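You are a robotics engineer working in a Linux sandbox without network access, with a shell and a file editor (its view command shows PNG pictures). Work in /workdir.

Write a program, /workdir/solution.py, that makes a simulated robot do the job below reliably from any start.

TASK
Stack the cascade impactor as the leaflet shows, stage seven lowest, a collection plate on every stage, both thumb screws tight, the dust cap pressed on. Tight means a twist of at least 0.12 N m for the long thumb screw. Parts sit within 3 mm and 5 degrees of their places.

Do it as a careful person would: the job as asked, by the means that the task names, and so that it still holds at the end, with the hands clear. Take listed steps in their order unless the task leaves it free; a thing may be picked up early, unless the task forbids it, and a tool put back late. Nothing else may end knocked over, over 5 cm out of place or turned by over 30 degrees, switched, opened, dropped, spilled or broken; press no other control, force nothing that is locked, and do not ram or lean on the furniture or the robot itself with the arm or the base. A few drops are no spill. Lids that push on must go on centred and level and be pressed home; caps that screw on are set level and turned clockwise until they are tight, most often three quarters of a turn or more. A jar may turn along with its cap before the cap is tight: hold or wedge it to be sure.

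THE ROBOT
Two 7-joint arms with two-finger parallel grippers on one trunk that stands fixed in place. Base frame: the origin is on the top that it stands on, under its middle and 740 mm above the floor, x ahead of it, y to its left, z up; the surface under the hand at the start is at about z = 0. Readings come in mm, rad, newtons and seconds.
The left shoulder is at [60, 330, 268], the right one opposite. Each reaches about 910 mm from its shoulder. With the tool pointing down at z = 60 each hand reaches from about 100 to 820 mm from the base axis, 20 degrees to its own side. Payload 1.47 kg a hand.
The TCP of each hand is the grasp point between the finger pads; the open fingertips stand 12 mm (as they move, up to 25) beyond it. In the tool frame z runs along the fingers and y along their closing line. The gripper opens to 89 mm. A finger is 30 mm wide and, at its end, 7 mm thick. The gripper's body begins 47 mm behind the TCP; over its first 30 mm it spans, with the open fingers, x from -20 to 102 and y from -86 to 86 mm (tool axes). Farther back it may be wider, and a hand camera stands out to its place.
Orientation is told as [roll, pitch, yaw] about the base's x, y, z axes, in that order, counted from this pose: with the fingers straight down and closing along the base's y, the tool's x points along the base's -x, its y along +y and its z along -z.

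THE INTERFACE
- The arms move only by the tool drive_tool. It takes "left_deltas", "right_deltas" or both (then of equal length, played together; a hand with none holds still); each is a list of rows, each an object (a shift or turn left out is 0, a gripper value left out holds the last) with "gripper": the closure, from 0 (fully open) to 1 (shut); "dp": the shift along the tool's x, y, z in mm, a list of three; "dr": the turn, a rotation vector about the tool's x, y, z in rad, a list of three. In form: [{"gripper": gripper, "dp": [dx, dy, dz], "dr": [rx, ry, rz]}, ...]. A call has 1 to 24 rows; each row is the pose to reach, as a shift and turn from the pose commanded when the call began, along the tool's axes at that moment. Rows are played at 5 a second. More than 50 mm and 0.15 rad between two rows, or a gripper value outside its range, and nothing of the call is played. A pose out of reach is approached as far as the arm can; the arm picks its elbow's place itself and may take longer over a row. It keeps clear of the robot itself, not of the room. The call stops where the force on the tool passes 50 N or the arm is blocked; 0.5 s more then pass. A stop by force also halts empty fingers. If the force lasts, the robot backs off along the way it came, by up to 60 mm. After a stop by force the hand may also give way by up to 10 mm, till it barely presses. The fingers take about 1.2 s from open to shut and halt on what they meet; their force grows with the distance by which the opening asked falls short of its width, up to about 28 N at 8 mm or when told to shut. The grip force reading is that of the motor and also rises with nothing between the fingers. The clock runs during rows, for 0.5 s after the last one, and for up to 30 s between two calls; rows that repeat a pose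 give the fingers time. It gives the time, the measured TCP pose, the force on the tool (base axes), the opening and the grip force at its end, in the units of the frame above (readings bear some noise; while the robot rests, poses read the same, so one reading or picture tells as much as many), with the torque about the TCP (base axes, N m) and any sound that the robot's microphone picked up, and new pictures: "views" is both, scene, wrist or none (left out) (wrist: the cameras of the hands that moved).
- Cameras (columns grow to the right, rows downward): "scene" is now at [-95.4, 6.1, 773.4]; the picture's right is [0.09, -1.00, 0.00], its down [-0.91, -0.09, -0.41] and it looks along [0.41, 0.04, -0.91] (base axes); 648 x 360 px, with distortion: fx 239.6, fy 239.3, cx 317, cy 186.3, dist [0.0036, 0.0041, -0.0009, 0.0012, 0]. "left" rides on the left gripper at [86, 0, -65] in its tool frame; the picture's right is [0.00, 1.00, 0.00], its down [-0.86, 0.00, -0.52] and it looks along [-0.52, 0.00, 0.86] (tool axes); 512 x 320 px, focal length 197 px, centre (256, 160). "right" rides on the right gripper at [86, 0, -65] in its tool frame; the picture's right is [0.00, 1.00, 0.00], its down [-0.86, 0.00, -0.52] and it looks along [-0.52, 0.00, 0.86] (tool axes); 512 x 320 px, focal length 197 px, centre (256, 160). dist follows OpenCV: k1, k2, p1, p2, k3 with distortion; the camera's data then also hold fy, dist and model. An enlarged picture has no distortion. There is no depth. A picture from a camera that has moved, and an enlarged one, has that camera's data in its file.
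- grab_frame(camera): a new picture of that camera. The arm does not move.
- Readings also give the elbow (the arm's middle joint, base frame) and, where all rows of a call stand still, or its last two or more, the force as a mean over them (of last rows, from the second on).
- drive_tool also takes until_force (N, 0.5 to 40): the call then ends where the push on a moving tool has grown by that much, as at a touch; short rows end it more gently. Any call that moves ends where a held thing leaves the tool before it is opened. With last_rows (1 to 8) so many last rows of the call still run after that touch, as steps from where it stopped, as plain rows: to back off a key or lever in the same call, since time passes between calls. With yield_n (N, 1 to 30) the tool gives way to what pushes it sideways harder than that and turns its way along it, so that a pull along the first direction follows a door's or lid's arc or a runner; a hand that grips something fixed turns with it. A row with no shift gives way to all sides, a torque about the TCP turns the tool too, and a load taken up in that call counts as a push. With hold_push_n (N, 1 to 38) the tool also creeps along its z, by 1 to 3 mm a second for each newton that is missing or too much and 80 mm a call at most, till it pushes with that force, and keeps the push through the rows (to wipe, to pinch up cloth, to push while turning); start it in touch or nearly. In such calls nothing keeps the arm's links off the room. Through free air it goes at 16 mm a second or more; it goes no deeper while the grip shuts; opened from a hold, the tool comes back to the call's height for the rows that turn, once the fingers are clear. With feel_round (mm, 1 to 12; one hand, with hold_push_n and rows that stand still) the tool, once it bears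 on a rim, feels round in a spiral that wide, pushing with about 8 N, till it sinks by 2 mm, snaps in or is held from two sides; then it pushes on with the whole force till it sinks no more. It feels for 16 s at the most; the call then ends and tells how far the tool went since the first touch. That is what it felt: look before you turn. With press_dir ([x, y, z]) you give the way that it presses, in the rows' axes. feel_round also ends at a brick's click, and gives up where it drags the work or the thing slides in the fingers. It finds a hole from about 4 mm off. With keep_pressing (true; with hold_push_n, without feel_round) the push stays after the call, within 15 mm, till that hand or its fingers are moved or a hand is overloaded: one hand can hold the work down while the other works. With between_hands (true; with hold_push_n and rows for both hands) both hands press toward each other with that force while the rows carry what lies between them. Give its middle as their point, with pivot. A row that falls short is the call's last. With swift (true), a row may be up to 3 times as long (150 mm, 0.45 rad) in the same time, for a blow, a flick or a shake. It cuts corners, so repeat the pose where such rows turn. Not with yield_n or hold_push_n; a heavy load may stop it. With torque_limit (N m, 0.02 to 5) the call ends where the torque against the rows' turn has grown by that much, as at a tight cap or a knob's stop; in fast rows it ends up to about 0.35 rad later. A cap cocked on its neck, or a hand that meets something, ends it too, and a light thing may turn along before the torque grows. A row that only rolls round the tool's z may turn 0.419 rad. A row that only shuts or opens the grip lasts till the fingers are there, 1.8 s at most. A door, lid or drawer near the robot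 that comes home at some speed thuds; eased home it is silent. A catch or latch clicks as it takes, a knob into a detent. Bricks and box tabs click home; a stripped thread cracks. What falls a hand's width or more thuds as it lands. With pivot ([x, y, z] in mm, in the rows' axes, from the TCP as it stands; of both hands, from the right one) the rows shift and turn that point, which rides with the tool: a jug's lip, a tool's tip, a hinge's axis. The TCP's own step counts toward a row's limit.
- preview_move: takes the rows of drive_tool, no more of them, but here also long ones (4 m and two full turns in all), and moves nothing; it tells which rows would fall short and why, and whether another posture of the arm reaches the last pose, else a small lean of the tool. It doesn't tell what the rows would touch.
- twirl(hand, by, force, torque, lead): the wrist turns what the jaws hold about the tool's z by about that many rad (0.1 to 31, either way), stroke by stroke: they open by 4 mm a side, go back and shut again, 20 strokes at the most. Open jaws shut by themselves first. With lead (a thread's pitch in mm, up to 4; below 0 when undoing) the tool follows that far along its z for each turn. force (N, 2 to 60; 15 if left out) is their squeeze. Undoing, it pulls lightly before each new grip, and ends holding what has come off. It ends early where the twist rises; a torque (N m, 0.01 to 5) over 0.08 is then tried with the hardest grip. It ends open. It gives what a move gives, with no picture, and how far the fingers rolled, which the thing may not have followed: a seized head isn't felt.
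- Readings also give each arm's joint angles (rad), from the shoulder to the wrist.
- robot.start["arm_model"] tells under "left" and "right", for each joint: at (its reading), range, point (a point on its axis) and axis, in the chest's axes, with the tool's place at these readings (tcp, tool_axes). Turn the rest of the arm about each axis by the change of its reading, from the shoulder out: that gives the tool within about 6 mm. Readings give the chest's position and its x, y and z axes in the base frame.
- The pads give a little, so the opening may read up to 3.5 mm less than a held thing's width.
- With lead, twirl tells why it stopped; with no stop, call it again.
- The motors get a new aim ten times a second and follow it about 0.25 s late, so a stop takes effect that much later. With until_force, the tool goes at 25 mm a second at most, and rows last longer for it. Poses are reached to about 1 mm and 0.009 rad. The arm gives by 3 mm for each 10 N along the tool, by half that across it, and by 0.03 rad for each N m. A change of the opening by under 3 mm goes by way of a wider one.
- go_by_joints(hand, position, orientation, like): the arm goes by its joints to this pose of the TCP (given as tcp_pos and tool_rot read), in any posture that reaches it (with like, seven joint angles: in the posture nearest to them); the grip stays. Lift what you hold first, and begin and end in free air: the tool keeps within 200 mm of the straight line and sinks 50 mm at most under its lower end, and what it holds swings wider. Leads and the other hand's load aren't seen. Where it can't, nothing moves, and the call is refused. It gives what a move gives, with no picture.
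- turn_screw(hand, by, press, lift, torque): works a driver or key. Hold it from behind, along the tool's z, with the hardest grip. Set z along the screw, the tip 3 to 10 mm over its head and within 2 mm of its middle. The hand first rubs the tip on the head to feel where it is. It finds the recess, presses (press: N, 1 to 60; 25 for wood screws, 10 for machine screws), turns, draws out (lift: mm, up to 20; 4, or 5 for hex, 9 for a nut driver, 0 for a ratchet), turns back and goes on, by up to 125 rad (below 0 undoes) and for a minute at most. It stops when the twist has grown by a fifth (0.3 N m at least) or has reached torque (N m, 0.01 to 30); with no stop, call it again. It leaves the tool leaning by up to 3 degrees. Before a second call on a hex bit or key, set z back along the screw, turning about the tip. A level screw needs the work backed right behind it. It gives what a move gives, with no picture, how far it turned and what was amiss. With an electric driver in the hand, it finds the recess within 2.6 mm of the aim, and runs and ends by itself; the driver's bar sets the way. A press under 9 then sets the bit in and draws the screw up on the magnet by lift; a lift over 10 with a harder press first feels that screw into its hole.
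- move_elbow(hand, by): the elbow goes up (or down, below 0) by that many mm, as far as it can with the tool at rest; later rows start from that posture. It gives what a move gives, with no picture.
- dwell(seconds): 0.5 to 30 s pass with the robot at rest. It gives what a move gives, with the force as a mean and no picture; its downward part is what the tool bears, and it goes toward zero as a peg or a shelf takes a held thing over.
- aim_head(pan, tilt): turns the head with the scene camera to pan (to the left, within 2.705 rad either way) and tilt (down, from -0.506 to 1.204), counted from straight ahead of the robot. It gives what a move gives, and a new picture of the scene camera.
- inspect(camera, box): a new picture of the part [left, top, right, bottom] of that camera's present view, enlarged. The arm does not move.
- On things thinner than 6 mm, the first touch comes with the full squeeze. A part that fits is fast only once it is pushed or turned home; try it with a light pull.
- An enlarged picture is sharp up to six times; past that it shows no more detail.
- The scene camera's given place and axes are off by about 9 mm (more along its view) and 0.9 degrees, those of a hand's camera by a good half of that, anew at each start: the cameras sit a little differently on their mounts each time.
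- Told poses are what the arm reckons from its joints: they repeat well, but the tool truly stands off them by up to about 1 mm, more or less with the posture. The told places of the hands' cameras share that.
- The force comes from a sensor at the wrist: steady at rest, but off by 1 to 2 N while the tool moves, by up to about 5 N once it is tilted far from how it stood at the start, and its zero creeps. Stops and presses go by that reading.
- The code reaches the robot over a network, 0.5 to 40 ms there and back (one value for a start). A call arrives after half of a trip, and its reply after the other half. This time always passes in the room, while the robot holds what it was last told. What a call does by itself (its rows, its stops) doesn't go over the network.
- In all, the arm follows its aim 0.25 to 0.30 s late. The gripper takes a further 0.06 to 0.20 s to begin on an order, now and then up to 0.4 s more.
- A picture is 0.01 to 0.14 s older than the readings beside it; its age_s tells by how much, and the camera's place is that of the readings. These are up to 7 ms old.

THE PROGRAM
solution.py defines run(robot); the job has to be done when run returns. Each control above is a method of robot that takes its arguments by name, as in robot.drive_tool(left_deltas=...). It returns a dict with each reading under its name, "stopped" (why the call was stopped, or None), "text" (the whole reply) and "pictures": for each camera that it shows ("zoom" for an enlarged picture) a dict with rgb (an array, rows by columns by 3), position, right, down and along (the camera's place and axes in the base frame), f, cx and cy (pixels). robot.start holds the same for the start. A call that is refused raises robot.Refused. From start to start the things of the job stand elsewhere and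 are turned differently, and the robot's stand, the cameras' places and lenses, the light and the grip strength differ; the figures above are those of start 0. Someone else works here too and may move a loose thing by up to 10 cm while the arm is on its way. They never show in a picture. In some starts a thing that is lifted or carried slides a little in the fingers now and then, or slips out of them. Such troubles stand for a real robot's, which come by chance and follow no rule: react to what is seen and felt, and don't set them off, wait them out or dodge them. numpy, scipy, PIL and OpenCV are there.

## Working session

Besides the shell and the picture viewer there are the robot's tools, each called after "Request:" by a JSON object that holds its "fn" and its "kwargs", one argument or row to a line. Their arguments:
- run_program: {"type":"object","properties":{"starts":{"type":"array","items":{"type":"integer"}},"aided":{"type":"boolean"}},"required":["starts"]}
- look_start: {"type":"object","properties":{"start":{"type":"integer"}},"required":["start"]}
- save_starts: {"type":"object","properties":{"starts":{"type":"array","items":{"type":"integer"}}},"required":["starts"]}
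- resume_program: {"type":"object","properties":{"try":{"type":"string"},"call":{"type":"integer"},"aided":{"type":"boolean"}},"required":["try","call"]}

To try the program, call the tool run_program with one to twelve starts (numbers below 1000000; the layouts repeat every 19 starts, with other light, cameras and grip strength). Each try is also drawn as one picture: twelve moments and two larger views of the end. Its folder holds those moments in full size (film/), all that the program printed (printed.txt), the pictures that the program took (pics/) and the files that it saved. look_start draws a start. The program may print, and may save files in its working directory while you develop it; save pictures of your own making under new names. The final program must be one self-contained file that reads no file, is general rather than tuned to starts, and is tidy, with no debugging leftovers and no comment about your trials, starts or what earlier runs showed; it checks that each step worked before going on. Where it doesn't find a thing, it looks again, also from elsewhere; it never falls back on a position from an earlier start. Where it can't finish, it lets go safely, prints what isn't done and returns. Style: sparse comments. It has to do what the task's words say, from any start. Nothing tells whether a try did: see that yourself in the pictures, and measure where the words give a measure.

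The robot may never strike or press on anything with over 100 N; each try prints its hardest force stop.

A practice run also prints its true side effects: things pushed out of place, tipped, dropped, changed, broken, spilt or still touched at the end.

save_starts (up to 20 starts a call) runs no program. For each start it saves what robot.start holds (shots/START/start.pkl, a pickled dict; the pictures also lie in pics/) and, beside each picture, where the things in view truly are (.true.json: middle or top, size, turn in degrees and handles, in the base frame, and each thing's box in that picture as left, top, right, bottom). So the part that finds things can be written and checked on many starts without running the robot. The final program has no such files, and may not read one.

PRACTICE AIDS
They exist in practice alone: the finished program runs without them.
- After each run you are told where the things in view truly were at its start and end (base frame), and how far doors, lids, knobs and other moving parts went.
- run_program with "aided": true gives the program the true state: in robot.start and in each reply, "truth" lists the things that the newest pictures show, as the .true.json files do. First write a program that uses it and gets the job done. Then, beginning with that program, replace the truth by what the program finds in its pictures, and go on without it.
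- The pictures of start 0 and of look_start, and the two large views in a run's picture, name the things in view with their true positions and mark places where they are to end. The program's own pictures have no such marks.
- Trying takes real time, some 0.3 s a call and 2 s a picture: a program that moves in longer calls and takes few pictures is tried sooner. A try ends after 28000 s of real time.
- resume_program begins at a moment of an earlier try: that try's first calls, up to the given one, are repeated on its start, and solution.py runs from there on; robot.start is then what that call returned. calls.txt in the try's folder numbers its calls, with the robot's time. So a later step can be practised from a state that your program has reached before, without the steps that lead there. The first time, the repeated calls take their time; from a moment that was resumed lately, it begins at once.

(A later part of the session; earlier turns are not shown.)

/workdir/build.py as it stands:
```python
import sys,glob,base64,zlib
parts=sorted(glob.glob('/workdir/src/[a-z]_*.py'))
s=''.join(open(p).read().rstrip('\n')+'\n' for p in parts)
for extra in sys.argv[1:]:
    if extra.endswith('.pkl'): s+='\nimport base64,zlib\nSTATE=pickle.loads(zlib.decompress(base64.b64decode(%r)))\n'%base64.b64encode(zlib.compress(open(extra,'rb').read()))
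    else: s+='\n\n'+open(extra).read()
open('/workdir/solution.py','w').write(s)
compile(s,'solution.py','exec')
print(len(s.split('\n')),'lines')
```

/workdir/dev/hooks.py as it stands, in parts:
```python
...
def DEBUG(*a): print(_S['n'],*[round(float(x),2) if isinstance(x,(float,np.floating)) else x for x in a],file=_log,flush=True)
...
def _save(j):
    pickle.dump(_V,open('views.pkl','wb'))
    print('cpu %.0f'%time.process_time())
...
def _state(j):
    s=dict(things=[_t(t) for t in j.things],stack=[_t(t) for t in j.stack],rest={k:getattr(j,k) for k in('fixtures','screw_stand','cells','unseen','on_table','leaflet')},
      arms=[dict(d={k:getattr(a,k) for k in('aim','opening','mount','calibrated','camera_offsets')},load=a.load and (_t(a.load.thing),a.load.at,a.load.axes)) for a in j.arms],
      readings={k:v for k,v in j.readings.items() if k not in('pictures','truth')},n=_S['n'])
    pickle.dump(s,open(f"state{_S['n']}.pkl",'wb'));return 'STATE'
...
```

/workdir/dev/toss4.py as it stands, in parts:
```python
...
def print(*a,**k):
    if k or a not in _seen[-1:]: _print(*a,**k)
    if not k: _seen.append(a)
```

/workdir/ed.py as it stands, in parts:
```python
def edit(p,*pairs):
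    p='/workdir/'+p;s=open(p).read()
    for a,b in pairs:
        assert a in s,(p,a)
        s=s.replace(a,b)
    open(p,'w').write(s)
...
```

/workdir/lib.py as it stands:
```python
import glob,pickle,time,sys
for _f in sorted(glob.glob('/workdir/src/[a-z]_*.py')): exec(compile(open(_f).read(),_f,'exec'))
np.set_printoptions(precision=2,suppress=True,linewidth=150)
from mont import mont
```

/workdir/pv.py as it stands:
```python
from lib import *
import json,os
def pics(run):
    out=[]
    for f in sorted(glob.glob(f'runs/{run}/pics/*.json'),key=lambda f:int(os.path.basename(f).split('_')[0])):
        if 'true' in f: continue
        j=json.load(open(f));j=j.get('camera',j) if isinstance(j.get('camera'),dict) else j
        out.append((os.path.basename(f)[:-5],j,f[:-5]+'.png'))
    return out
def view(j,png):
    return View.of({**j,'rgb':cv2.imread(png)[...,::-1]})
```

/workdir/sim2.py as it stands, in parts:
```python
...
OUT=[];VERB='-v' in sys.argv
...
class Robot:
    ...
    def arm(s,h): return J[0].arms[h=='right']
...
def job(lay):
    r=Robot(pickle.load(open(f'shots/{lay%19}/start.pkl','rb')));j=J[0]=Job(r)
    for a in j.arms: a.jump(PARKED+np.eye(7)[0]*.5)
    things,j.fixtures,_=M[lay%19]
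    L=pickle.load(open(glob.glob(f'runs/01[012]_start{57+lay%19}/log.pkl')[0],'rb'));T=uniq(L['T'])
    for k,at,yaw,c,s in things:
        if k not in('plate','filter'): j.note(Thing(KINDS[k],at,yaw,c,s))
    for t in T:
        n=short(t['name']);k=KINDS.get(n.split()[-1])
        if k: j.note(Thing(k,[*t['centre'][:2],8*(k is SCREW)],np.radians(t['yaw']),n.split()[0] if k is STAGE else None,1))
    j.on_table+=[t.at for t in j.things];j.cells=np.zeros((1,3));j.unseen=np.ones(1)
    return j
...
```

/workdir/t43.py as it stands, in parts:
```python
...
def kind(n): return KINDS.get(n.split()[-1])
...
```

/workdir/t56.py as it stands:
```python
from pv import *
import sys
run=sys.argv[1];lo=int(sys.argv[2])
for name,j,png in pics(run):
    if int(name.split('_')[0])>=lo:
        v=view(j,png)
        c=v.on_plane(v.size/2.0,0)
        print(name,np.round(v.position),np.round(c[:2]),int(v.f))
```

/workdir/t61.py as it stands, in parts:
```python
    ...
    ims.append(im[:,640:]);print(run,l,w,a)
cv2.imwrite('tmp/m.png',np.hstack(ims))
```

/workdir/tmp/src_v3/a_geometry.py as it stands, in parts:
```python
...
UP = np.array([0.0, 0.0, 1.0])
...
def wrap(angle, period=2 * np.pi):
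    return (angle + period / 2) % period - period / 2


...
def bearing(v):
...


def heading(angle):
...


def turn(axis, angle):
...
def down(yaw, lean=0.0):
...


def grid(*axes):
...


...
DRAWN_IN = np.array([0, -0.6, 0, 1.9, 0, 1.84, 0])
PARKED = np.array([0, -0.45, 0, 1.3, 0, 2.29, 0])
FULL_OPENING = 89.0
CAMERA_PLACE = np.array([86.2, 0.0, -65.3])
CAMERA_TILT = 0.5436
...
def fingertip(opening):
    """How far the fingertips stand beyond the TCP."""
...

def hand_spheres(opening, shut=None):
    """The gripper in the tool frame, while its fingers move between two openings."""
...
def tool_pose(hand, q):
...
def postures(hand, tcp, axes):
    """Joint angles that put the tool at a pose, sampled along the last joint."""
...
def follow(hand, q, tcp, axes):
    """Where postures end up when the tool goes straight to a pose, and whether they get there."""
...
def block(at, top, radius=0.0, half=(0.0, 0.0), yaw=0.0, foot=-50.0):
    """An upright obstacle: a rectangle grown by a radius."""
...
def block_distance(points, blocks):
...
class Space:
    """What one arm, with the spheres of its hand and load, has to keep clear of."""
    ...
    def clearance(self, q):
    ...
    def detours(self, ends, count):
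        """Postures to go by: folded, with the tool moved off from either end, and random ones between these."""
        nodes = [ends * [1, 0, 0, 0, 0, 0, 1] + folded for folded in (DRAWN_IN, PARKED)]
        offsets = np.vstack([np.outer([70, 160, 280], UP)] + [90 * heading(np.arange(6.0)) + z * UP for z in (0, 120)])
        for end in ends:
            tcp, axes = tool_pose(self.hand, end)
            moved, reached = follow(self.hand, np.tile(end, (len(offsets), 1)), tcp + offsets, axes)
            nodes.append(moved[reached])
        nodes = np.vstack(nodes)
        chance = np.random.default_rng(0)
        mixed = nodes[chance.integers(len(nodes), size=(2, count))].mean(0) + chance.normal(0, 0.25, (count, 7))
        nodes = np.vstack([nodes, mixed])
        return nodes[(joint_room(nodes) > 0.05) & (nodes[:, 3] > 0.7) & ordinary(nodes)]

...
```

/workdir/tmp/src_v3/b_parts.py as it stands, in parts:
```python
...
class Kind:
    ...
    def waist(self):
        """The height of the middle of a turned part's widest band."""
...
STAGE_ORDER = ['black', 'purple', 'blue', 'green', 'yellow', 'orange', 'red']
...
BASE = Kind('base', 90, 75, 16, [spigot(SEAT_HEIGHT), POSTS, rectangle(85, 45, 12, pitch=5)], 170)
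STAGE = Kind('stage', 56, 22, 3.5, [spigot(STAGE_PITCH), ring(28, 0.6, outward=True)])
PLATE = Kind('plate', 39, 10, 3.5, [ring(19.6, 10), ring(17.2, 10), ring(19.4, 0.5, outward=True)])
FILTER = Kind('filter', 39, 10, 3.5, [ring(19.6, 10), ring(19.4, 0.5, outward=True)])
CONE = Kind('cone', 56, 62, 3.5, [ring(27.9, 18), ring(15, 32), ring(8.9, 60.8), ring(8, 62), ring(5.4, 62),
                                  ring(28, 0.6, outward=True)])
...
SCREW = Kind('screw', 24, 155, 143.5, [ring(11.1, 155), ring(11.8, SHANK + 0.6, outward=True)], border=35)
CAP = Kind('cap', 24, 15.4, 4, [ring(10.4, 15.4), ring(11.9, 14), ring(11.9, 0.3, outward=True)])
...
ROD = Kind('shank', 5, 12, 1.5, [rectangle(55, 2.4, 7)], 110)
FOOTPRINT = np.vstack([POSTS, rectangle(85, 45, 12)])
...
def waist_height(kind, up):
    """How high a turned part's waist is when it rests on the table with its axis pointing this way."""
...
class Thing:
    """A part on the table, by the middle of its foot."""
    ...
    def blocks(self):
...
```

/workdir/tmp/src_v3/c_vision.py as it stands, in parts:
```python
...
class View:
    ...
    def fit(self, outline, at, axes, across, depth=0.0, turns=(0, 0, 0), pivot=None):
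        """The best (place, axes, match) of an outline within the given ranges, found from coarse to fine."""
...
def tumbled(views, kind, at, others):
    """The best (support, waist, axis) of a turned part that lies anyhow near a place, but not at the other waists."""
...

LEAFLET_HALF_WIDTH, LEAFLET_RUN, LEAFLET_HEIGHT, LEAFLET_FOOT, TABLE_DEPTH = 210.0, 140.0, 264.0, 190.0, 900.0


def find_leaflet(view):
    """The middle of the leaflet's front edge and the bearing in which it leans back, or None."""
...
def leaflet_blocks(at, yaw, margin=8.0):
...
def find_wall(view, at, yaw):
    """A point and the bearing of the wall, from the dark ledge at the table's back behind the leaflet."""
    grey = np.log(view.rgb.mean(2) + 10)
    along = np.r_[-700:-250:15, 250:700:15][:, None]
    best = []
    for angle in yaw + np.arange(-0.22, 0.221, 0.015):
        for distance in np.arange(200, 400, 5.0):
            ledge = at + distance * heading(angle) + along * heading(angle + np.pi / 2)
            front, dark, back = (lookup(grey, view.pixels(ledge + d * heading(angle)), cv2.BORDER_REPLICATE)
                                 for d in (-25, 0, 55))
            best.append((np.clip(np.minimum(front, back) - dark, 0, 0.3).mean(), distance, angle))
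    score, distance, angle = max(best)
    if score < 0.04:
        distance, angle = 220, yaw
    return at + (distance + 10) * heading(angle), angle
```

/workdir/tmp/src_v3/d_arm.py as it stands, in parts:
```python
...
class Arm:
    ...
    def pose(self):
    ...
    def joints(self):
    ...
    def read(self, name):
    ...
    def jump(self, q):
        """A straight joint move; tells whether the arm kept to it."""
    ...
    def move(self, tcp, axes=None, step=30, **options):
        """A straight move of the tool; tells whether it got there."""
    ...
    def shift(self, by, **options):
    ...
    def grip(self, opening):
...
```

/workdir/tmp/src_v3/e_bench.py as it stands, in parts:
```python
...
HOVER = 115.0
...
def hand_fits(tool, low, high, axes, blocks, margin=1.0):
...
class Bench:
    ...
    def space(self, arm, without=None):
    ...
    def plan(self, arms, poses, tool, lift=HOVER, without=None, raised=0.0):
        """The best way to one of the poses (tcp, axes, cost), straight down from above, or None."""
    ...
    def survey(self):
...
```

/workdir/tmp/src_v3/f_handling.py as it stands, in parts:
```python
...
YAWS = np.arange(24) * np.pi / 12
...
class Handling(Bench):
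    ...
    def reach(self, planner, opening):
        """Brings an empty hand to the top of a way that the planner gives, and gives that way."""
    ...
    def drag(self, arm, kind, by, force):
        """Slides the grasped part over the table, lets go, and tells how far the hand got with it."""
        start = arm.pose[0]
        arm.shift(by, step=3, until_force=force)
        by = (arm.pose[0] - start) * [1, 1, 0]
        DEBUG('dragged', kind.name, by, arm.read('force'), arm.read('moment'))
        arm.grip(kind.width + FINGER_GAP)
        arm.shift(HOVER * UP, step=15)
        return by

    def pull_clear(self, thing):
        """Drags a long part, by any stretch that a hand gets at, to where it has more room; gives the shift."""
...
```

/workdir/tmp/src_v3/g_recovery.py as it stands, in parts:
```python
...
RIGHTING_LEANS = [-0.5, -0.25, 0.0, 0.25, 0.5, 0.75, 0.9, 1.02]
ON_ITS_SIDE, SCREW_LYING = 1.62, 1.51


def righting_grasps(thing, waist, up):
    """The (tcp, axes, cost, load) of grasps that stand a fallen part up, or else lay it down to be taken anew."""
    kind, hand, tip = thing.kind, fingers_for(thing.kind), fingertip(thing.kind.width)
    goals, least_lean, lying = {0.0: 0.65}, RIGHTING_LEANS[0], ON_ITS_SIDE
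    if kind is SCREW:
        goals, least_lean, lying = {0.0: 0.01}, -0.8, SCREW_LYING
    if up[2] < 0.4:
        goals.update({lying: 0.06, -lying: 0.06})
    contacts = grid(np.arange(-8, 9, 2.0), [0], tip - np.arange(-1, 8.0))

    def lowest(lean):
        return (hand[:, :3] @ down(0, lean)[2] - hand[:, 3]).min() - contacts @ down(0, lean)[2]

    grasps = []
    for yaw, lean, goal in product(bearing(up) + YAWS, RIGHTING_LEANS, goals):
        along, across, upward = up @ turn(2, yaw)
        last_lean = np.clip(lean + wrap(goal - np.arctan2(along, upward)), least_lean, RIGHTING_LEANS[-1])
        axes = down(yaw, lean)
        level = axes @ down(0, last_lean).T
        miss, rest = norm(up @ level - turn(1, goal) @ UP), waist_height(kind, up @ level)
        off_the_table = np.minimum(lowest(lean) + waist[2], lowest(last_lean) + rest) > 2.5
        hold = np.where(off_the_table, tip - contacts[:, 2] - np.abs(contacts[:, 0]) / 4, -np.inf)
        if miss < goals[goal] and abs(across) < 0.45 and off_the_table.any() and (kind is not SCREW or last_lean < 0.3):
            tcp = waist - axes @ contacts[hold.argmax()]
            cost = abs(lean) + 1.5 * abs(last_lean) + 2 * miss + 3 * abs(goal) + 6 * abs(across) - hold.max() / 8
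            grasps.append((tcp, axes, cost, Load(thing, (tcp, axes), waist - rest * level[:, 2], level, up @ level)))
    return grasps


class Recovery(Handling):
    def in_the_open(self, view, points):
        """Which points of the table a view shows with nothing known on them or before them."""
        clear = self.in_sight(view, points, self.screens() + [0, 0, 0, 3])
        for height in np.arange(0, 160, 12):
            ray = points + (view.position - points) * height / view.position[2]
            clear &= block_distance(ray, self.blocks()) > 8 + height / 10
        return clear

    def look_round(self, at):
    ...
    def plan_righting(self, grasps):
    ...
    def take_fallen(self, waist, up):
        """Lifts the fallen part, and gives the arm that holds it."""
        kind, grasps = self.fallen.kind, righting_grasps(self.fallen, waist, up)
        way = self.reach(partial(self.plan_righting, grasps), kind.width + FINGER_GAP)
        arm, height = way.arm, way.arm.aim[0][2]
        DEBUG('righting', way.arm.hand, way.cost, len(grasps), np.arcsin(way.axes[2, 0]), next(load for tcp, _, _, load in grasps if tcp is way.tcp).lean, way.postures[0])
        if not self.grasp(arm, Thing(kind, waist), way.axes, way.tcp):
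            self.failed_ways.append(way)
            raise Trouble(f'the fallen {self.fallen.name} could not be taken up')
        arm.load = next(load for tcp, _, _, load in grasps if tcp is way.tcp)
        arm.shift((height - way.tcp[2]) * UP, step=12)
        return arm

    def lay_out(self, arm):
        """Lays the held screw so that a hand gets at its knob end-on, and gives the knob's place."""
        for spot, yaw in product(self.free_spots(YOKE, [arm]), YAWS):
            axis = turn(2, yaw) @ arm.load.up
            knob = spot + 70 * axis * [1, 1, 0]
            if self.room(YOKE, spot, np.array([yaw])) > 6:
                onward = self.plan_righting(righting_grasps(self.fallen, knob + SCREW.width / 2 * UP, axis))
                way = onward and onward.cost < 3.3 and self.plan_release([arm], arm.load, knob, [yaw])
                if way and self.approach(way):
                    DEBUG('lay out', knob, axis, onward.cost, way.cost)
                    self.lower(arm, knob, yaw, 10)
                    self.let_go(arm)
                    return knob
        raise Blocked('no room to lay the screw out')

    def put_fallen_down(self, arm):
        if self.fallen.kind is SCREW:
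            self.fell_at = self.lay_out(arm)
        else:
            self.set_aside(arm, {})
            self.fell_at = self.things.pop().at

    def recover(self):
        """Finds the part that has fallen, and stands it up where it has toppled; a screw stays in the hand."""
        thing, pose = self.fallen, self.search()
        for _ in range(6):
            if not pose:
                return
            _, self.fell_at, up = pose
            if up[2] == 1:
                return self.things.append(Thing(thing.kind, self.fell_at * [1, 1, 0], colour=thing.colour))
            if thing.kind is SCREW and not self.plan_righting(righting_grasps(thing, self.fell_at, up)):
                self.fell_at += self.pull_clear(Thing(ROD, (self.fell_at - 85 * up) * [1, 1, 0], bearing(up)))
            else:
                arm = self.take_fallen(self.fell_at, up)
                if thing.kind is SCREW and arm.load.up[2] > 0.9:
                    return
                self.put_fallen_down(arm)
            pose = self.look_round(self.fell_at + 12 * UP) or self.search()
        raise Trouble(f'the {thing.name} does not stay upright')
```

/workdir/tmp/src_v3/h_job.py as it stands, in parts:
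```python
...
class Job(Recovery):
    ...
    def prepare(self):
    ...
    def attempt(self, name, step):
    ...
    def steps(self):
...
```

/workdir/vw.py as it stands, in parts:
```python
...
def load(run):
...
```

```bash
cd /workdir; export OMP_NUM_THREADS=1; python3 - <<'EOF'
from ed import *
edit('src/a_geometry.py',
 ("PARKED = np.array([0, -0.45, 0, 1.3, 0, 2.29, 0])\n","PARKED = np.array([0, -0.45, 0, 1.3, 0, 2.29, 0])\nTUCKED = np.array([0, -0.5, 0, 1.25, 0, 2.65, 0])\n"),
 ("for folded in (DRAWN_IN, PARKED)]","for folded in (DRAWN_IN, PARKED, TUCKED)]"))
EOF
sed -i 's/    things,j.fixtures,_=M\[lay%19\]/    things,j.fixtures,_=M[lay%19];j.fixtures=[list(b) for b in j.fixtures];j.fixtures[-1][6]=float(__import__("os").environ.get("W",0))/' sim2.py
time W=20 python3 sim2.py 0 1 2 4 6 10 12 15 16 18 | cut -c1-330; time W=50 python3 sim2.py 0 2 6 18 | cut -c1-400
```

```text
0 wall 17 38s 573 153 pla:g1.3,relay,r pla:g1.2,relay,r pla:g2.8,relay,r scr:R237/195/6,r
1 wall 19 45s 578 153 pla:R288/133/5,g1.9,relay,l pla:g2.1,relay,l yok:g2.3,relay,l scr:g1.4,r scr:roll5.5 scr:g1.5,r tig:roll5.5
2 wall 18 31s 532 149 fil:relay,l pla:g1.7,l pla:R2/123/8,g1.5,relay,l cap:g2.2,l
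4 wall 65 42s 563 153 fil:relay,l bla:<make way yoke >,relay,r pla:g1.9,relay,r scr:g1.4,r(-0.40)1.6
6 wall 101 27s 540 153 yel:relay,r ora:g1.2,relay,r red:g1.4,relay,r
10 wall 21 36s 525 145 pla:R368/241/6,g1.4,R795/300/6,l cap:g1.2,relay,l
12 wall 75 44s 528 145 pur:g1.6,l pla:R1015/267/6,g1.4,R381/149/6,relay,r
15 wall 18 32s 562 153 fil:g2.3,relay,l blu:g3.1,relay,r pla:g1.2,relay,l scr:g1.4,r
16 wall 32 29s 522 145 pla:g1.4,relay,l
18 wall 77 27s 544 153 bla:relay,r gre:relay,r pla:g1.3,relay,r
2 wall 17 48s 528 149 fil:relay,l pla:R1400/129/4,l pla:g1.7,l pla:<FAILED WAY right >,R34/128/7,g2.3,relay,l cap:g2.2,l
0 wall 17 68s 579 153 pla:g1.3,relay,r pla:g1.2,relay,r pla:g2.8,relay,r scr:R522/182/6,r scr:<FAILED WAY right > tig:<FAILED WAY right > cap:R7/225/9,r
6 wall 71 26s 540 153 yel:relay,r ora:g1.2,relay,r red:g1.4,relay,r
18 wall 47 27s 544 153 bla:relay,r gre:relay,r pla:g1.3,relay,r
real	3m3.107s
user	5m41.801s
sys	0m0.891s

real	1m35.052s
user	2m45.002s
sys	0m0.420s
```

```bash
cd /workdir; export OMP_NUM_THREADS=1; cat > t65.py <<'EOF'
import sim2,sys
from sim2 import *
_r=Space.route
def r(self,a,b):
    n=len(OUT);t=time.time()
    try: p=_r(self,a,b)
    except Blocked: print('BLOCKED',self.hand,a,tool_pose(self.hand,a)[0].round(),b,tool_pose(self.hand,b)[0].round(),self.clearance(np.array([a,b])));raise
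    if len(OUT)>n:
        print(OUT[-1],self.hand,'%.0fs'%(time.time()-t))
        for q in [a]+p: print('   ',q,tool_pose(self.hand,q)[0].round(),self.clearance(q).round())
    return p
Space.route=r
if __name__=='__main__':
    with Pool(2) as p: p.map(one,[int(x) for x in sys.argv[1:]],1)
EOF
W=20 python3 t65.py 0 12 10 1 | cut -c1-200
```

```text
R237/195/6 right 1s
    [ 2.1  -0.82  0.01  2.62  0.    1.34 -0.25] [ -68. -117.  256.] [13.]
    [ 2.16 -0.88 -0.1   2.59  0.14  1.72 -0.49] [ -50. -209.  270.] [29.]
    [ 1.88 -0.94 -0.04  2.24 -0.45  2.01 -0.4 ] [ 135. -171.  416.] [22.]
    [ 1.79 -0.63 -0.04  1.99 -0.36  1.98 -0.04] [ 115. -105.  439.] [35.]
    [ 1.44 -0.4  -0.07  1.74 -0.17  1.73 -0.15] [173.  -5. 474.] [61.]
    [ 1.29  0.02 -0.08  1.51  0.    1.61 -0.1 ] [227. 114. 404.] [32.]
0 wall 17 36s 573 153 pla:g1.3,relay,r pla:g1.2,relay,r pla:g2.8,relay,r scr:R237/195/6,r
BLOCKED right [ 1.07  0.48  0.03  1.24 -0.02  1.42  0.05] [342. 209. 282.] [ 2.22 -0.08  0.24  2.37 -0.34  1.11 -0.75] [-175.  -58.  146.] [66.31 30.98]
R1015/267/6 right 4s
    [ 0.4  -0.45  0.    1.3   0.    2.29  0.  ] [ 246. -251.  592.] [90.]
    [ 1.23 -0.67  0.19  1.55 -0.04  2.13 -0.75] [  70. -145.  573.] [37.]
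    [ 1.89 -0.65  0.1   1.82  0.2   2.54 -0.56] [ -22. -277.  490.] [22.]
    [ 2.16 -0.37  0.28  1.91  0.18  2.14 -0.91] [-145. -226.  393.] [31.]
    [ 2.23 -0.23  0.24  2.06 -0.27  1.55 -0.91] [-175.  -58.  306.] [24.]
    [ 2.22 -0.08  0.24  2.37 -0.34  1.11 -0.75] [-175.  -58.  146.] [31.]
BLOCKED right [ 2.21 -0.08  0.25  2.37 -0.34  1.11 -0.75] [-175.  -58.  146.] [1.03 0.19 0.33 2.11 0.45 0.87 1.35] [102. 165. 146.] [31.01 32.67]
R381/149/6 right 2s
    [ 2.8  -0.45  0.    1.3   0.    2.29  0.  ] [-131. -262.  592.] [49.]
    [ 2.69 -0.51  0.09  1.42  0.37  2.36 -0.01] [-124. -360.  572.] [56.]
    [ 1.83 -0.59  0.02  1.49 -0.12  2.11  0.08] [  31. -123.  582.] [29.]
    [ 1.03 -0.6   0.    1.9   0.    1.84  1.35] [ 197. -105.  459.] [44.]
    [ 0.81 -0.2   0.05  2.01  0.36  1.2   1.27] [301.  65. 340.] [63.]
    [1.03 0.19 0.33 2.11 0.45 0.87 1.35] [102. 165. 146.] [33.]
BLOCKED left [ 1.4  -0.45  0.    1.3   0.    2.29  0.  ] [ 94. 131. 592.] [-0.4  -0.45  0.    1.3   0.    2.29  0.  ] [246. 409. 592.] [ 30.71 -13.05]
12 wall 75 43s 528 145 pur:g1.6,l pla:R1015/267/6,g1.4,R381/149/6,relay,r
BLOCKED left [ 0.27 -0.87 -0.01  2.57 -0.01  1.44  0.  ] [289. 271. 282.] [ 2.32 -0.33 -0.11  2.64 -0.05  0.83 -0.9 ] [-138.   59.  142.] [65.49  9.09]
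R368/241/6 left 2s
    [ 0.2  -0.45  0.    1.3   0.    2.29  0.  ] [258. 290. 592.] [90.]
    [ 0.84 -0.41 -0.13  1.66 -0.06  1.89 -0.55] [309. 144. 491.] [81.]
    [ 1.53 -0.85  0.    1.83 -0.11  2.38 -0.55] [ 87. 254. 499.] [61.]
    [ 1.87 -0.69  0.18  2.05 -0.1   2.09 -0.44] [ -7. 172. 418.] [22.]
    [ 2.45 -0.5   0.08  2.28  0.02  1.51 -1.  ] [-184.  162.  299.] [39.]
    [ 2.32 -0.33 -0.11  2.64 -0.05  0.83 -0.9 ] [-138.   59.  142.] [9.]
R795/300/6 left 4s
    [ 2.32 -0.34 -0.12  2.64 -0.05  0.84 -0.9 ] [-138.   59.  143.] [9.]
    [ 2.27 -0.52  0.15  2.23  0.03  1.61 -0.75] [-157.  150.  320.] [36.]
    [ 1.86 -0.93  0.03  2.09  0.34  2.42 -0.46] [-25. 318. 448.] [33.]
    [ 1.39 -0.71  0.12  2.13  0.19  2.12 -0.52] [ 15. 174. 398.] [17.]
    [ 0.87 -0.73 -0.15  2.2  -0.1   1.67 -0.58] [269. 182. 384.] [90.]
    [ 0.27 -0.85 -0.01  2.5  -0.01  1.49  0.  ] [290. 271. 304.] [72.]
10 wall 21 36s 525 145 pla:R368/241/6,g1.4,R795/300/6,l cap:g1.2,relay,l
BLOCKED left [ 1.2  -0.45  0.    1.3   0.    2.29  0.  ] [133. 141. 592.] [-2.8  -0.45  0.    1.3   0.    2.29  0.  ] [-131.  398.  592.] [44.22 27.97]
BLOCKED left [-2.8  -0.45  0.    1.3   0.    2.29  0.  ] [-131.  398.  592.] [ 0.6  -0.45  0.    1.3   0.    2.29  0.  ] [227. 216. 592.] [50.58 10.81]
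R288/133/5 right 1s
    [ 1.2  -0.45  0.    1.3   0.    2.29  0.  ] [ 133. -141.  592.] [64.]
    [ 1.06 -0.59  0.16  1.49 -0.07  2.11 -0.26] [ 128. -131.  580.] [51.]
    [ 0.71 -0.49  0.63  1.91 -0.38  1.66 -0.15] [198. -20. 449.] [39.]
    [ 0.53 -0.05  0.96  2.19 -0.67  1.29 -0.36] [229.  53. 223.] [42.]
    [ 1.06  0.59  0.94  1.72 -0.4   1.49  0.3 ] [-56. 122. 146.] [19.]
BLOCKED right [-2.6  -0.45  0.    1.3   0.    2.29  0.  ] [-113. -434.  592.] [ 1.4  -0.45  0.    1.3   0.    2.29  0.  ] [  94. -131.  592.] [53.68 29.67]
1 wall 19 42s 578 153 pla:R288/133/5,g1.9,relay,l pla:g2.1,relay,l yok:g2.3,relay,l scr:g1.4,r scr:roll5.5 scr:g1.5,r tig:roll5.5
```

```bash
cd /workdir; export OMP_NUM_THREADS=1; python3 t56.py 045_start253 440 | head -44; grep -n dwell runs/045_start253/calls.txt; wc -l runs/045_start253/calls.txt
```

```text
453_zoom [ 422. -307.  334.] [ 288. -309.] 1173
458_left [ 183. -167.  169.] [64. 38.] 197
459_zoom [ 182. -166.  170.] [106. -33.] 901
468_left [ 223. -187.  170.] [162.  41.] 197
469_zoom [ 222. -187.  170.] [126. 149.] 725
482_right [239. -11. 205.] [ 177. -119.] 197
483_zoom [240. -11. 205.] [198. -83.] 776
492_zoom [ 422. -308.  330.] [ 117. -312.] 584
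493_zoom [ 422. -308.  330.] [ 294. -307.] 985
501_zoom [ 422. -307.  330.] [ 287. -308.] 885
505_right [427.  14. 208.] [ 427. -112.] 197
506_zoom [427.  14. 208.] [426. -70.] 1126
515_zoom [ 422. -308.  352.] [ 112. -310.] 862
516_zoom [ 422. -308.  352.] [ 287. -307.] 999
524_zoom [ 422. -307.  353.] [ 280. -308.] 1187
528_right [ 348. -415.  170.] [ 120. -355.] 197
529_zoom [ 349. -414.  170.] [ 199. -375.] 941
538_right [ 384. -547.  170.] [ 179. -429.] 197
539_zoom [ 384. -547.  170.] [ 104. -385.] 701
548_right [ 366. -537.  205.] [ 258. -475.] 197
549_zoom [ 366. -537.  205.] [ 295. -495.] 776
559_zoom [ 421. -307.  348.] [  98. -311.] 583
560_zoom [ 421. -307.  348.] [ 287. -308.] 980
568_zoom [ 421. -307.  348.] [ 280. -308.] 876
572_right [ 672. -381.  207.] [ 545. -381.] 197
575_right [ 733. -553.  208.] [ 644. -464.] 197
576_zoom [ 733. -552.  208.] [ 674. -493.] 989
586_zoom [ 422. -306.  370.] [  97. -311.] 841
587_zoom [ 422. -307.  370.] [ 282. -307.] 985
594_zoom [ 422. -308.  369.] [ 274. -308.] 1168
598_right [356.  76. 205.] [249.  13.] 197
599_zoom [357.  76. 206.] [279.  32.] 701
611_right [ 423. -307.  376.] [ 194. -307.] 197
612_zoom [ 423. -307.  376.] [ 282. -307.] 1040
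614_zoom [ 423. -307.  376.] [ 269. -308.] 615
616_right [ 253. -154.  395.] [ 334. -382.] 197
617_zoom [ 253. -155.  395.] [  62. -298.] 372
618_zoom [ 253. -155.  395.] [  75. -754.] 371
619_zoom [ 253. -155.  395.] [ 495. -149.] 371
620_zoom [ 253. -155.  395.] [ 769. -518.] 371
625_zoom [ 359. -258.  233.] [ 327. -208.] 429
627_zoom [ 262. -232.  233.] [ 311. -199.] 431
630_zoom [ 360. -134.  233.] [ 326. -182.] 431
636_zoom [ 339. -160.  234.] [ 290. -193.] 437
78:78 80.0 s dwell
560:560 690.0 s dwell
677 runs/045_start253/calls.txt
```

```bash
cd /workdir; export OMP_NUM_THREADS=1; python3 t56.py 045_start253 636 | head -24; sed -n 572,625p runs/045_start253/calls.txt | awk '{printf "%s:%s ",$1,substr($4,1,5)}'; cat > t66.py <<'EOF'
from pv import *
P={int(n.split('_')[0]):(j,p) for n,j,p in pics('045_start253')}
K=[k for k in sorted(P) if k>=625 and 400<P[k][0]['f']<600][:12]
ims=[]
for k in K:
    im=cv2.resize(cv2.imread(P[k][1]),(400,250));cv2.putText(im,str(k),(5,20),0,.6,(0,255,255),2);ims.append(im)
cv2.imwrite('tmp/m.png',np.vstack([np.hstack(ims[i:i+3]) for i in range(0,12,3)]))
EOF
python3 t66.py
```

```text
636_zoom [ 339. -160.  234.] [ 290. -193.] 437
638_zoom [ 242. -133.  234.] [ 275. -182.] 437
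640_zoom [ 313. -257.  234.] [ 279. -208.] 438
658_right [ 422. -307.  375.] [ 195. -306.] 197
659_zoom [ 422. -306.  375.] [ 282. -307.] 1034
660_zoom [ 422. -306.  375.] [ 269. -308.] 612
662_right [170. -94. 396.] [ 331. -272.] 197
663_zoom [170. -94. 396.] [  47. -300.] 372
664_zoom [169. -94. 396.] [ 237. -714.] 371
665_zoom [169. -94. 396.] [389.   6.] 371
666_zoom [169. -94. 396.] [ 781. -226.] 371
669_zoom [ 337. -155.  233.] [ 288. -188.] 435
671_zoom [ 239. -128.  234.] [ 273. -177.] 438
673_zoom [ 310. -252.  234.] [ 277. -203.] 437
676_right [ 422. -308.  376.] [ 195. -307.] 197
677_zoom [ 422. -308.  376.] [ 282. -307.] 1040
678_zoom [ 422. -308.  376.] [ 270. -306.] 615
681_right [168. -94. 396.] [ 332. -271.] 197
682_zoom [168. -94. 396.] [  48. -299.] 372
683_zoom [168. -94. 396.] [ 238. -712.] 371
684_zoom [168. -94. 396.] [389.   7.] 371
685_zoom [169. -94. 396.] [ 784. -225.] 371
688_zoom [ 340. -156.  234.] [ 291. -190.] 437
690_zoom [ 243. -130.  234.] [ 277. -179.] 438
572:inspe 573:drive 574:go_by 575:go_by 576:go_by 577:inspe 578:go_by 579:inspe 580:go_by 581:go_by 582:inspe 583:drive 584:go_by 585:go_by 586:go_by 587:inspe 588:go_by 589:inspe 590:go_by 591:inspe 592:drive 593:go_by 594:go_by 595:go_by 596:previ 597:previ 598:drive 599:drive 600:drive 601:drive 602:drive 603:drive 604:drive 605:drive 606:go_by 607:go_by 608:grab_ 609:inspe 610:inspe 611:go_by 612:grab_ 613:inspe 614:inspe 615:inspe 616:inspe 617:drive 618:go_by 619:inspe 620:go_by 621:inspe 622:go_by 623:inspe 624:drive 625:go_by 
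```

View /workdir/tmp/m.png

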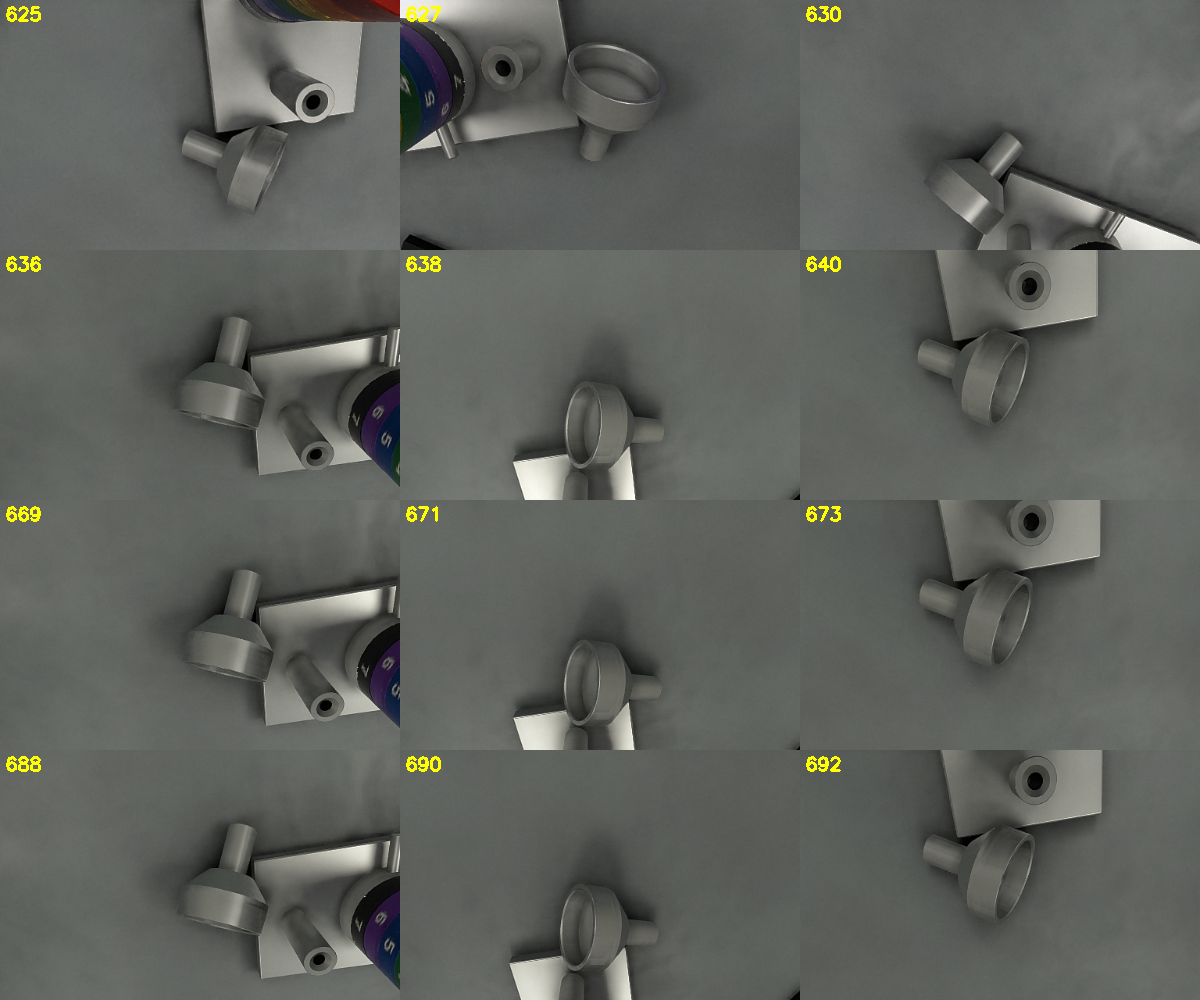

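```bash
cd /workdir; export OMP_NUM_THREADS=1; python3 - <<'EOF'
from ed import *
edit('src/c_vision.py',
 ("    return at + (distance + 10) * heading(angle), angle","    return at + (distance - WALL_MARGIN) * heading(angle), angle"),
 ("LEAFLET_HALF_WIDTH, LEAFLET_RUN, LEAFLET_HEIGHT, LEAFLET_FOOT, TABLE_DEPTH = 210.0, 140.0, 264.0, 190.0, 900.0\n",
  "LEAFLET_HALF_WIDTH, LEAFLET_RUN, LEAFLET_HEIGHT, LEAFLET_FOOT = 210.0, 140.0, 264.0, 190.0\nTABLE_DEPTH, WALL_MARGIN = 880.0, 10.0\n"))
edit('src/g_recovery.py',
 ("ON_ITS_SIDE, SCREW_LYING = 1.62, 1.51\n","ON_ITS_SIDE, SCREW_LYING = 1.62, 1.51\nSWEEP = 60.0\n"),
 ("class Recovery(Handling):\n",
  'def sweeps(kind, waist, up, blocks):\n'
  '    """The (tcp, axes, cost, shift) of strokes with which shut fingertips brush a part toward open table."""\n'
  '    top, strokes = waist + max(waist_height(kind, -up) - 8, 3 - waist[2]) * UP, []\n'
  '    for way, yaw, lean in product(heading(YAWS), YAWS[::2], (0.0, -0.25, 0.25, 0.5)):\n'
  '        axes = down(yaw, lean)\n'
  '        tcp = top - (kind.width / 2 + 19) * way - fingertip(4) * axes[:, 2] + 15 * abs(lean) * UP\n'
  '        if hand_fits(hand_spheres(4), tcp, tcp + SWEEP * way, axes, blocks, 4):\n'
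  '            room = block_distance(waist + 40 * way + np.outer([-40, 100], UP), blocks)\n'
  '            strokes.append((tcp, axes, abs(lean) - np.minimum(room, [70, 150]).sum() / 20, SWEEP * way))\n'
  '    return sorted(strokes, key=lambda stroke: stroke[2])[:200]\n\n\n'
  "class Recovery(Handling):\n"),
 ("    def lay_out(self, arm):\n",
  '    def push_clear(self, waist, up):\n'
  '        """Moves the fallen part off what hems it in, and gives the shift."""\n'
  '        if self.fallen.kind is SCREW:\n'
  '            return self.pull_clear(Thing(ROD, (waist - 85 * up) * [1, 1, 0], bearing(up)))\n'
  '        strokes = sweeps(self.fallen.kind, waist, up, self.blocks())\n'
  '        way = self.reach(partial(self.plan, self.arms, [stroke[:3] for stroke in strokes], hand_spheres(4)), 4)\n'
  '        arm, by = way.arm, next(by for tcp, _, _, by in strokes if tcp is way.tcp)\n'
  '        q, reached = follow(arm.hand, arm.joints[None], way.tcp + by, way.axes)\n'
  "        DEBUG('push', arm.hand, len(strokes), way.cost, by, way.tcp, way.axes[2, 0], way.postures[0], reached, self.space(arm).clearance(q))\n"
  '        self.failed_ways.append(way)\n'
  '        if reached[0] and self.space(arm).clearance(q)[0] > 1 and arm.move(way.tcp, step=5, until_force=4):\n'
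  '            arm.shift(by, step=3, until_force=6)\n'
  '        by = (arm.pose[0] - way.tcp) * [0.6, 0.6, 0]\n'
  "        DEBUG('pushed', by, arm.read('force'))\n"
  '        arm.shift(HOVER * UP, step=15)\n'
  '        return by\n\n'
  "    def lay_out(self, arm):\n"),
 ("            if thing.kind is SCREW and not self.plan_righting(righting_grasps(thing, self.fell_at, up)):\n"
  "                self.fell_at += self.pull_clear(Thing(ROD, (self.fell_at - 85 * up) * [1, 1, 0], bearing(up)))\n",
  "            if not self.plan_righting(righting_grasps(thing, self.fell_at, up)):\n"
  "                self.fell_at += self.push_clear(self.fell_at, up)\n"))
EOF
cat > t67.py <<'EOF'
import pv
from pv import pics,view
import lib
from lib import *
lib.DEBUG=lambda *a:None
P={int(n.split('_')[0]):(j,p) for n,j,p in pics('045_start253')}
base=np.array([336,-307,0.])
R=[]
for ks in ((636,638,640),(669,671,673)):
    V=[view(*P[k]) for k in ks]
    for v in V: v.close=True
    R.append(tumbled(V,CONE,np.array([290,-200,20.]),np.zeros((0,3))));print(R[-1],np.degrees(np.arccos(R[-1][2][2])))
at,ax,s=V[2].fit(FOOTPRINT,base,turn(2,2.2),8,0,(0,0,.4));print(at,bearing(ax[:,0]),s)
v=view(*P[7]);l=find_leaflet(v);w=find_wall(v,*l)
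pickle.dump((R,bearing(ax[:,0]),l,w),open('tmp/c253.pkl','wb'))
EOF
python3 t67.py
```

```text
(np.float64(0.21403971511263106), array([ 283.89, -208.57,   23.33]), array([ 0.89,  0.23, -0.39])) 113.12938541532036
(np.float64(0.2269874664398866), array([ 283.5 , -208.87,   22.82]), array([ 0.89,  0.22, -0.4 ])) 113.77689577153353
[ 339.77 -303.1     0.  ] 2.343827661230071 0.14332790672779083Traceback (most recent call last):
  File "/workdir/t67.py", line 14, in <module>
    v=view(*P[7]);l=find_leaflet(v);w=find_wall(v,*l)
                                      ~~~~~~~~~^^^^^^
TypeError: Value after * must be an iterable, not NoneType
```

```bash
cd /workdir; export OMP_NUM_THREADS=1; sed -i 's/^at,ax,s=V\[2\].fit.*/at,ax,s=view(*P[616]).fit(FOOTPRINT,base,turn(2,1.9),12,0,(0,0,.7));print(at,bearing(ax[:,0]),s)/; s/^v=view(\*P\[7\]);/v=view(*[p for p in pics("045_start253") if "scene" in p[0]][-1][1:]);/' t67.py; python3 t67.py | tail -1; cat > t68.py <<'EOF'
import sim2,lib
from sim2 import *
R,yaw,l,(wall,facing)=pickle.load(open('tmp/c253.pkl','rb'))
j=job(6);j.fixtures=leaflet_blocks(*l)+[block(wall+500*heading(facing),2000,0,(500,2000),facing)]
b=np.array([336,-307,0.]);j.things=[Thing(BASE,b,yaw)];j.screw_stand=[]
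j.stack=[Thing(STAGE,b+(34+18*k)*UP,colour=c) for k,c in enumerate(STAGE_ORDER)]
for a in j.arms: a.calibrated=True
lib.DEBUG=lambda *a:print(*a) if a[0] in('push','pushed') else None
j.fallen=Thing(CONE,b)
_,w,up=R[1]
for dw in grid([-2,0,2],[-2,0,2],[0]):
    way=j.plan_righting(righting_grasps(j.fallen,w+dw,up));print(dw,way and (way.arm.hand,round(way.cost,2),way.axes[2,0].round(2)),end=';')
t=time.time();print(j.push_clear(w,up),time.time()-t,OUT)
# parts that have rolled against the base, all round it
lib.DEBUG=lambda *a:None
for kind in (STAGE,PLATE,CAP):
    j.fallen=Thing(kind,b);r=kind.width/2;res=[]
    for p,n in [((85,y),0) for y in(-30,0)]+[((-85,y),np.pi) for y in(0,30)]+[((x,s*47),s*np.pi/2) for x in(-60,-25,0) for s in(1,-1)]:
        out=heading(yaw+n);w=b+turn(2,yaw)@[*p,0]+out*np.sqrt(r*r-(r-12)**2)+r*UP;up=heading(yaw+n+np.pi/2)
        a=j.plan_righting(righting_grasps(j.fallen,w,up));S=sweeps(kind,w,up,j.blocks());way=j.plan(j.arms,[s[:3] for s in S],hand_spheres(4))
        by=way and next(s[3] for s in S if s[0] is way.tcp)
        c=way and j.plan_righting(righting_grasps(j.fallen,w+.6*by,up))
        res.append('%s/%s/%s'%(a and '%.1f'%a.cost,way and '%.0f'%np.degrees(wrap(bearing(by)-yaw-n)),c and '%.1f'%c.cost))
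    print(kind.name,*res)
EOF
time python3 t68.py
```

```text
[ 335.67 -305.65    0.  ] 2.2395433299465677 0.2929946184158325
[-2 -2  0] None;[-2  0  0] None;[-2  2  0] None;[ 0 -2  0] None;[0 0 0] None;[0 2 0] None;[ 2 -2  0] None;[2 0 0] None;[2 2 0] None;push right 200 -6.729954537387833 [-51.96  30.     0.  ] [ 327.24 -227.11   71.61] -0.24740395925452294 [ 0.34 -0.16  0.11  2.7  -0.17  0.82 -0.47] [ True] [37.69]Traceback (most recent call last):
  File "/workdir/t68.py", line 13, in <module>
    t=time.time();print(j.push_clear(w,up),time.time()-t,OUT)
                        ~~~~~~~~~~~~^^^^^^
  File "/workdir/src/g_recovery.py", line 125, in push_clear
    if reached[0] and self.space(arm).clearance(q)[0] > 1 and arm.move(way.tcp, step=5, until_force=4):
                                                              ~~~~~~~~^^^^^^^^^^^^^^^^^^^^^^^^^^^^^^^^
  File "/workdir/src/d_arm.py", line 88, in move
    reply = self.drive(rows[:24], **options)
  File "/workdir/src/d_arm.py", line 73, in drive
    reply = self.call('drive_tool', **{f'{self.hand}_deltas': rows}, **options)
  File "/workdir/src/d_arm.py", line 30, in call
    reply = getattr(self.robot, control)(**arguments)
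  File "/workdir/sim2.py", line 81, in drive_tool
    def drive_tool(s,**k): return s.play(k,True)
                                  ~~~~~~^^^^^^^^
  File "/workdir/sim2.py", line 61, in play
    while f.f_code.co_name not in('lower','insert_screw','touch_top','attempt','one'): f=f.f_back
          ^^^^^^^^
AttributeError: 'NoneType' object has no attribute 'f_code'

real	0m3.926s
user	0m3.825s
sys	0m0.066s
```

```bash
cd /workdir; export OMP_NUM_THREADS=1; sed -i 's/^t=time.time();print(j.push_clear(w,up)/def attempt(): return j.push_clear(w,up)\nt=time.time();print(attempt()/' t68.py; time python3 t68.py
```

```text
[-2 -2  0] None;[-2  0  0] None;[-2  2  0] None;[ 0 -2  0] None;[0 0 0] None;[0 2 0] None;[ 2 -2  0] None;[2 0 0] None;[2 2 0] None;push right 200 -6.729954537387833 [-51.96  30.     0.  ] [ 327.24 -227.11   71.61] -0.24740395925452294 [ 0.34 -0.16  0.11  2.7  -0.17  0.82 -0.47] [ True] [37.69]
pushed [-31.18  17.79  -0.  ] [ 0.  0. 20.]
[-31.18  17.79  -0.  ] 2.655470848083496 []
stage 3.0/22/2.7 None/-53/2.7 None/-53/2.6 2.9/22/2.4 3.9/-23/2.1 6.9/22/2.5 4.7/-38/3.0 None/37/2.5 None/-68/5.1 None/-68/5.3
plate None/7/2.8 None/52/3.0 None/-53/3.3 None/22/2.8 None/-23/2.5 None/22/2.9 None/-68/None None/67/5.6 None/None/None None/None/None
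cap None/22/4.7 None/-53/4.4 None/52/3.1 None/7/3.3 None/-8/2.6 None/-8/2.8 None/None/None None/None/None None/None/None None/None/None
real	0m50.096s
user	0m49.794s
sys	0m0.075s
```

```bash
cd /workdir; export OMP_NUM_THREADS=1; sed -i 's/for way, yaw, lean in product(heading(YAWS), YAWS\[::2\], (0.0, -0.25, 0.25, 0.5)):/for way, yaw, lean in product(heading(YAWS), YAWS[::2], RIGHTING_LEANS[:-1]):/' src/g_recovery.py;  time python3 t68.py
```

```text
[-2 -2  0] None;[-2  0  0] None;[-2  2  0] None;[ 0 -2  0] None;[0 0 0] None;[0 2 0] None;[ 2 -2  0] None;[2 0 0] None;[2 2 0] None;push right 200 -6.729954537387833 [-51.96  30.     0.  ] [ 327.24 -227.11   71.61] -0.24740395925452294 [ 0.34 -0.16  0.11  2.7  -0.17  0.82 -0.47] [ True] [37.69]
pushed [-31.18  17.79  -0.  ] [ 0.  0. 20.]
[-31.18  17.79  -0.  ] 2.950328826904297 []
stage 3.0/22/2.7 None/-53/2.7 None/-53/2.6 2.9/22/2.4 3.9/22/2.1 6.9/-23/2.4 4.7/-23/2.5 None/22/2.5 None/-53/4.7 None/52/2.5
plate None/7/2.8 None/52/3.0 None/-53/3.3 None/22/2.8 None/37/2.5 None/-23/2.7 None/-23/2.8 None/22/2.9 None/-53/5.5 None/52/3.2
cap None/22/4.7 None/-53/4.4 None/52/3.1 None/7/3.3 None/22/2.5 None/-8/2.8 None/-23/3.0 None/22/3.0 None/-53/5.8 None/-53/5.4
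real	1m18.992s
user	1m18.474s
sys	0m0.075s
```

```bash
cd /workdir; cat > dev/r253.py <<'EOF'
def run(robot):
    pic=dict(position=np.zeros(3),right=[1.,0,0],down=[0,1.,0],along=[0,0,1.],f=197.0,cx=256,cy=160,rgb=np.zeros((320,512,3),np.uint8))
    robot.start.update({'pictures':{'left':pic,'right':pic}});_S['n']=560
    j=Job(robot)
    try:
        b=np.array([336,-307,0.]);j.things=[Thing(BASE,b,2.24)];j.things[0].relayed=True
        j.stack=[Thing(FILTER,b+36*UP)]
        for k,c in enumerate(STAGE_ORDER): j.stack+=[Thing(STAGE,b+(34+18*k)*UP,colour=c),Thing(PLATE,b+(54+18*k)*UP)]
        R=j.arms[1];fell=R.pose[0]*[1,1,0];DEBUG('at',R.pose[0],R.joints,j.arms[0].joints)
        R.opening=0;R.grip(60);R.shift((400-R.pose[0][2])*UP)
        j.look_elsewhere=lambda:None;j.survey();del j.look_elsewhere
        DEBUG('things',[(t.name,t.at) for t in j.things])
        for a in j.arms:
            q1=a.joints[0]*np.eye(7)[0]
            for q7 in (0,2.8,-1.5):
                q=TUCKED+q1+q7*np.eye(7)[6];DEBUG('tuck',a.jump(q),q,a.joints)
            a.jump(PARKED+q1)
        j.prepare();DEBUG(_state(j))
        j.fallen,j.fell_at=Thing(CONE,fell),fell
        for name,step in j.steps()[16:17]: j.attempt(name,step)
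        print('DONE')
    except Exception: print(traceback.format_exc()[-700:])
    _save(j)
EOF
python3 build.py dev/hooks.py dev/r253.py
```

```text
2494 lines
```

Request:
{"fn": "resume_program", "kwargs": {
  "try": "045_start253",
  "call": 560
}}

```text
start 253: the program ran to its end; ended at 1199 s after 279 calls; force stops 0; side effects: none; picture: runs/046_start253/film.png
truly, at the start (base frame, mm): impactor base middle [338.0, -305.0, 38.0], turned -51.0 degrees; backup filter middle [677.0, -371.0, 5.0], turned -177.0 degrees; black jet stage middle [199.0, -87.0, 11.0], turned -45.0 degrees; collection plate middle [426.0, -72.0, 5.0], turned -39.0 degrees; purple jet stage middle [200.0, -187.0, 11.0], turned 53.0 degrees; collection plate middle [480.0, -391.0, 5.0], turned 148.0 degrees; blue jet stage middle [185.0, 74.0, 11.0], turned -20.0 degrees; collection plate middle [463.0, -470.0, 5.0], turned 116.0 degrees; green jet stage middle [371.0, -124.0, 11.0], turned -153.0 degrees; collection plate middle [250.0, -472.0, 5.0], turned -98.0 degrees; yellow jet stage middle [0.0, -144.0, 11.0], turned 117.0 degrees; collection plate middle [556.0, -353.0, 5.0], turned -66.0 degrees; orange jet stage middle [106.0, -34.0, 11.0], turned -106.0 degrees; collection plate middle [672.0, -491.0, 5.0], turned 19.0 degrees; red jet stage middle [198.0, -376.0, 11.0], turned -88.0 degrees; collection plate middle [340.0, -514.0, 5.0], turned 172.0 degrees
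truly, at the end (base frame, mm): impactor base middle [338.0, -305.0, 38.0], turned -51.0 degrees; black jet stage middle [336.0, -307.0, 45.0], turned -105.0 degrees; purple jet stage middle [336.0, -307.0, 63.0], turned 53.0 degrees; blue jet stage middle [336.0, -307.0, 81.0], turned -109.0 degrees; green jet stage middle [336.0, -307.0, 99.0], turned 178.0 degrees; yellow jet stage middle [336.0, -307.0, 117.0], turned 42.0 degrees; orange jet stage middle [336.0, -307.0, 135.0], turned 179.0 degrees; collection plate middle [337.0, -307.0, 167.0], turned 64.0 degrees; red jet stage middle [336.0, -307.0, 153.0], turned -76.0 degrees; inlet cone middle [277.0, -194.0, 20.0], turned 43.0 degrees; clamp yoke middle [485.0, -215.0, 6.0], turned 90.0 degrees; long thumb screw middle [549.0, -668.0, 86.0], turned -31.0 degrees; long thumb screw middle [584.0, -609.0, 86.0], turned -31.0 degrees; leaflet middle [641.0, -63.0, 133.0], turned -49.0 degrees
cone: the cone is nowhere to be seen
cone: nothing to calibrate the left camera on
cone: nothing to calibrate the left camera on
cone: nothing to calibrate the left camera on
cone: nothing to calibrate the left camera on
cone: nothing to calibrate the left camera on
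Traceback (most recent call last):
  File "solution.py", line 2490, in run
    for name,step in j.steps()[16:17]: j.attempt(name,step)
                                       ~~~~~~~~~^^^^^^^^^^^
  File "solution.py", line 2382, in attempt
    raise Trouble('gave up after six attempts')
<run_path>.Trouble: gave up after six attempts

cpu 245
```

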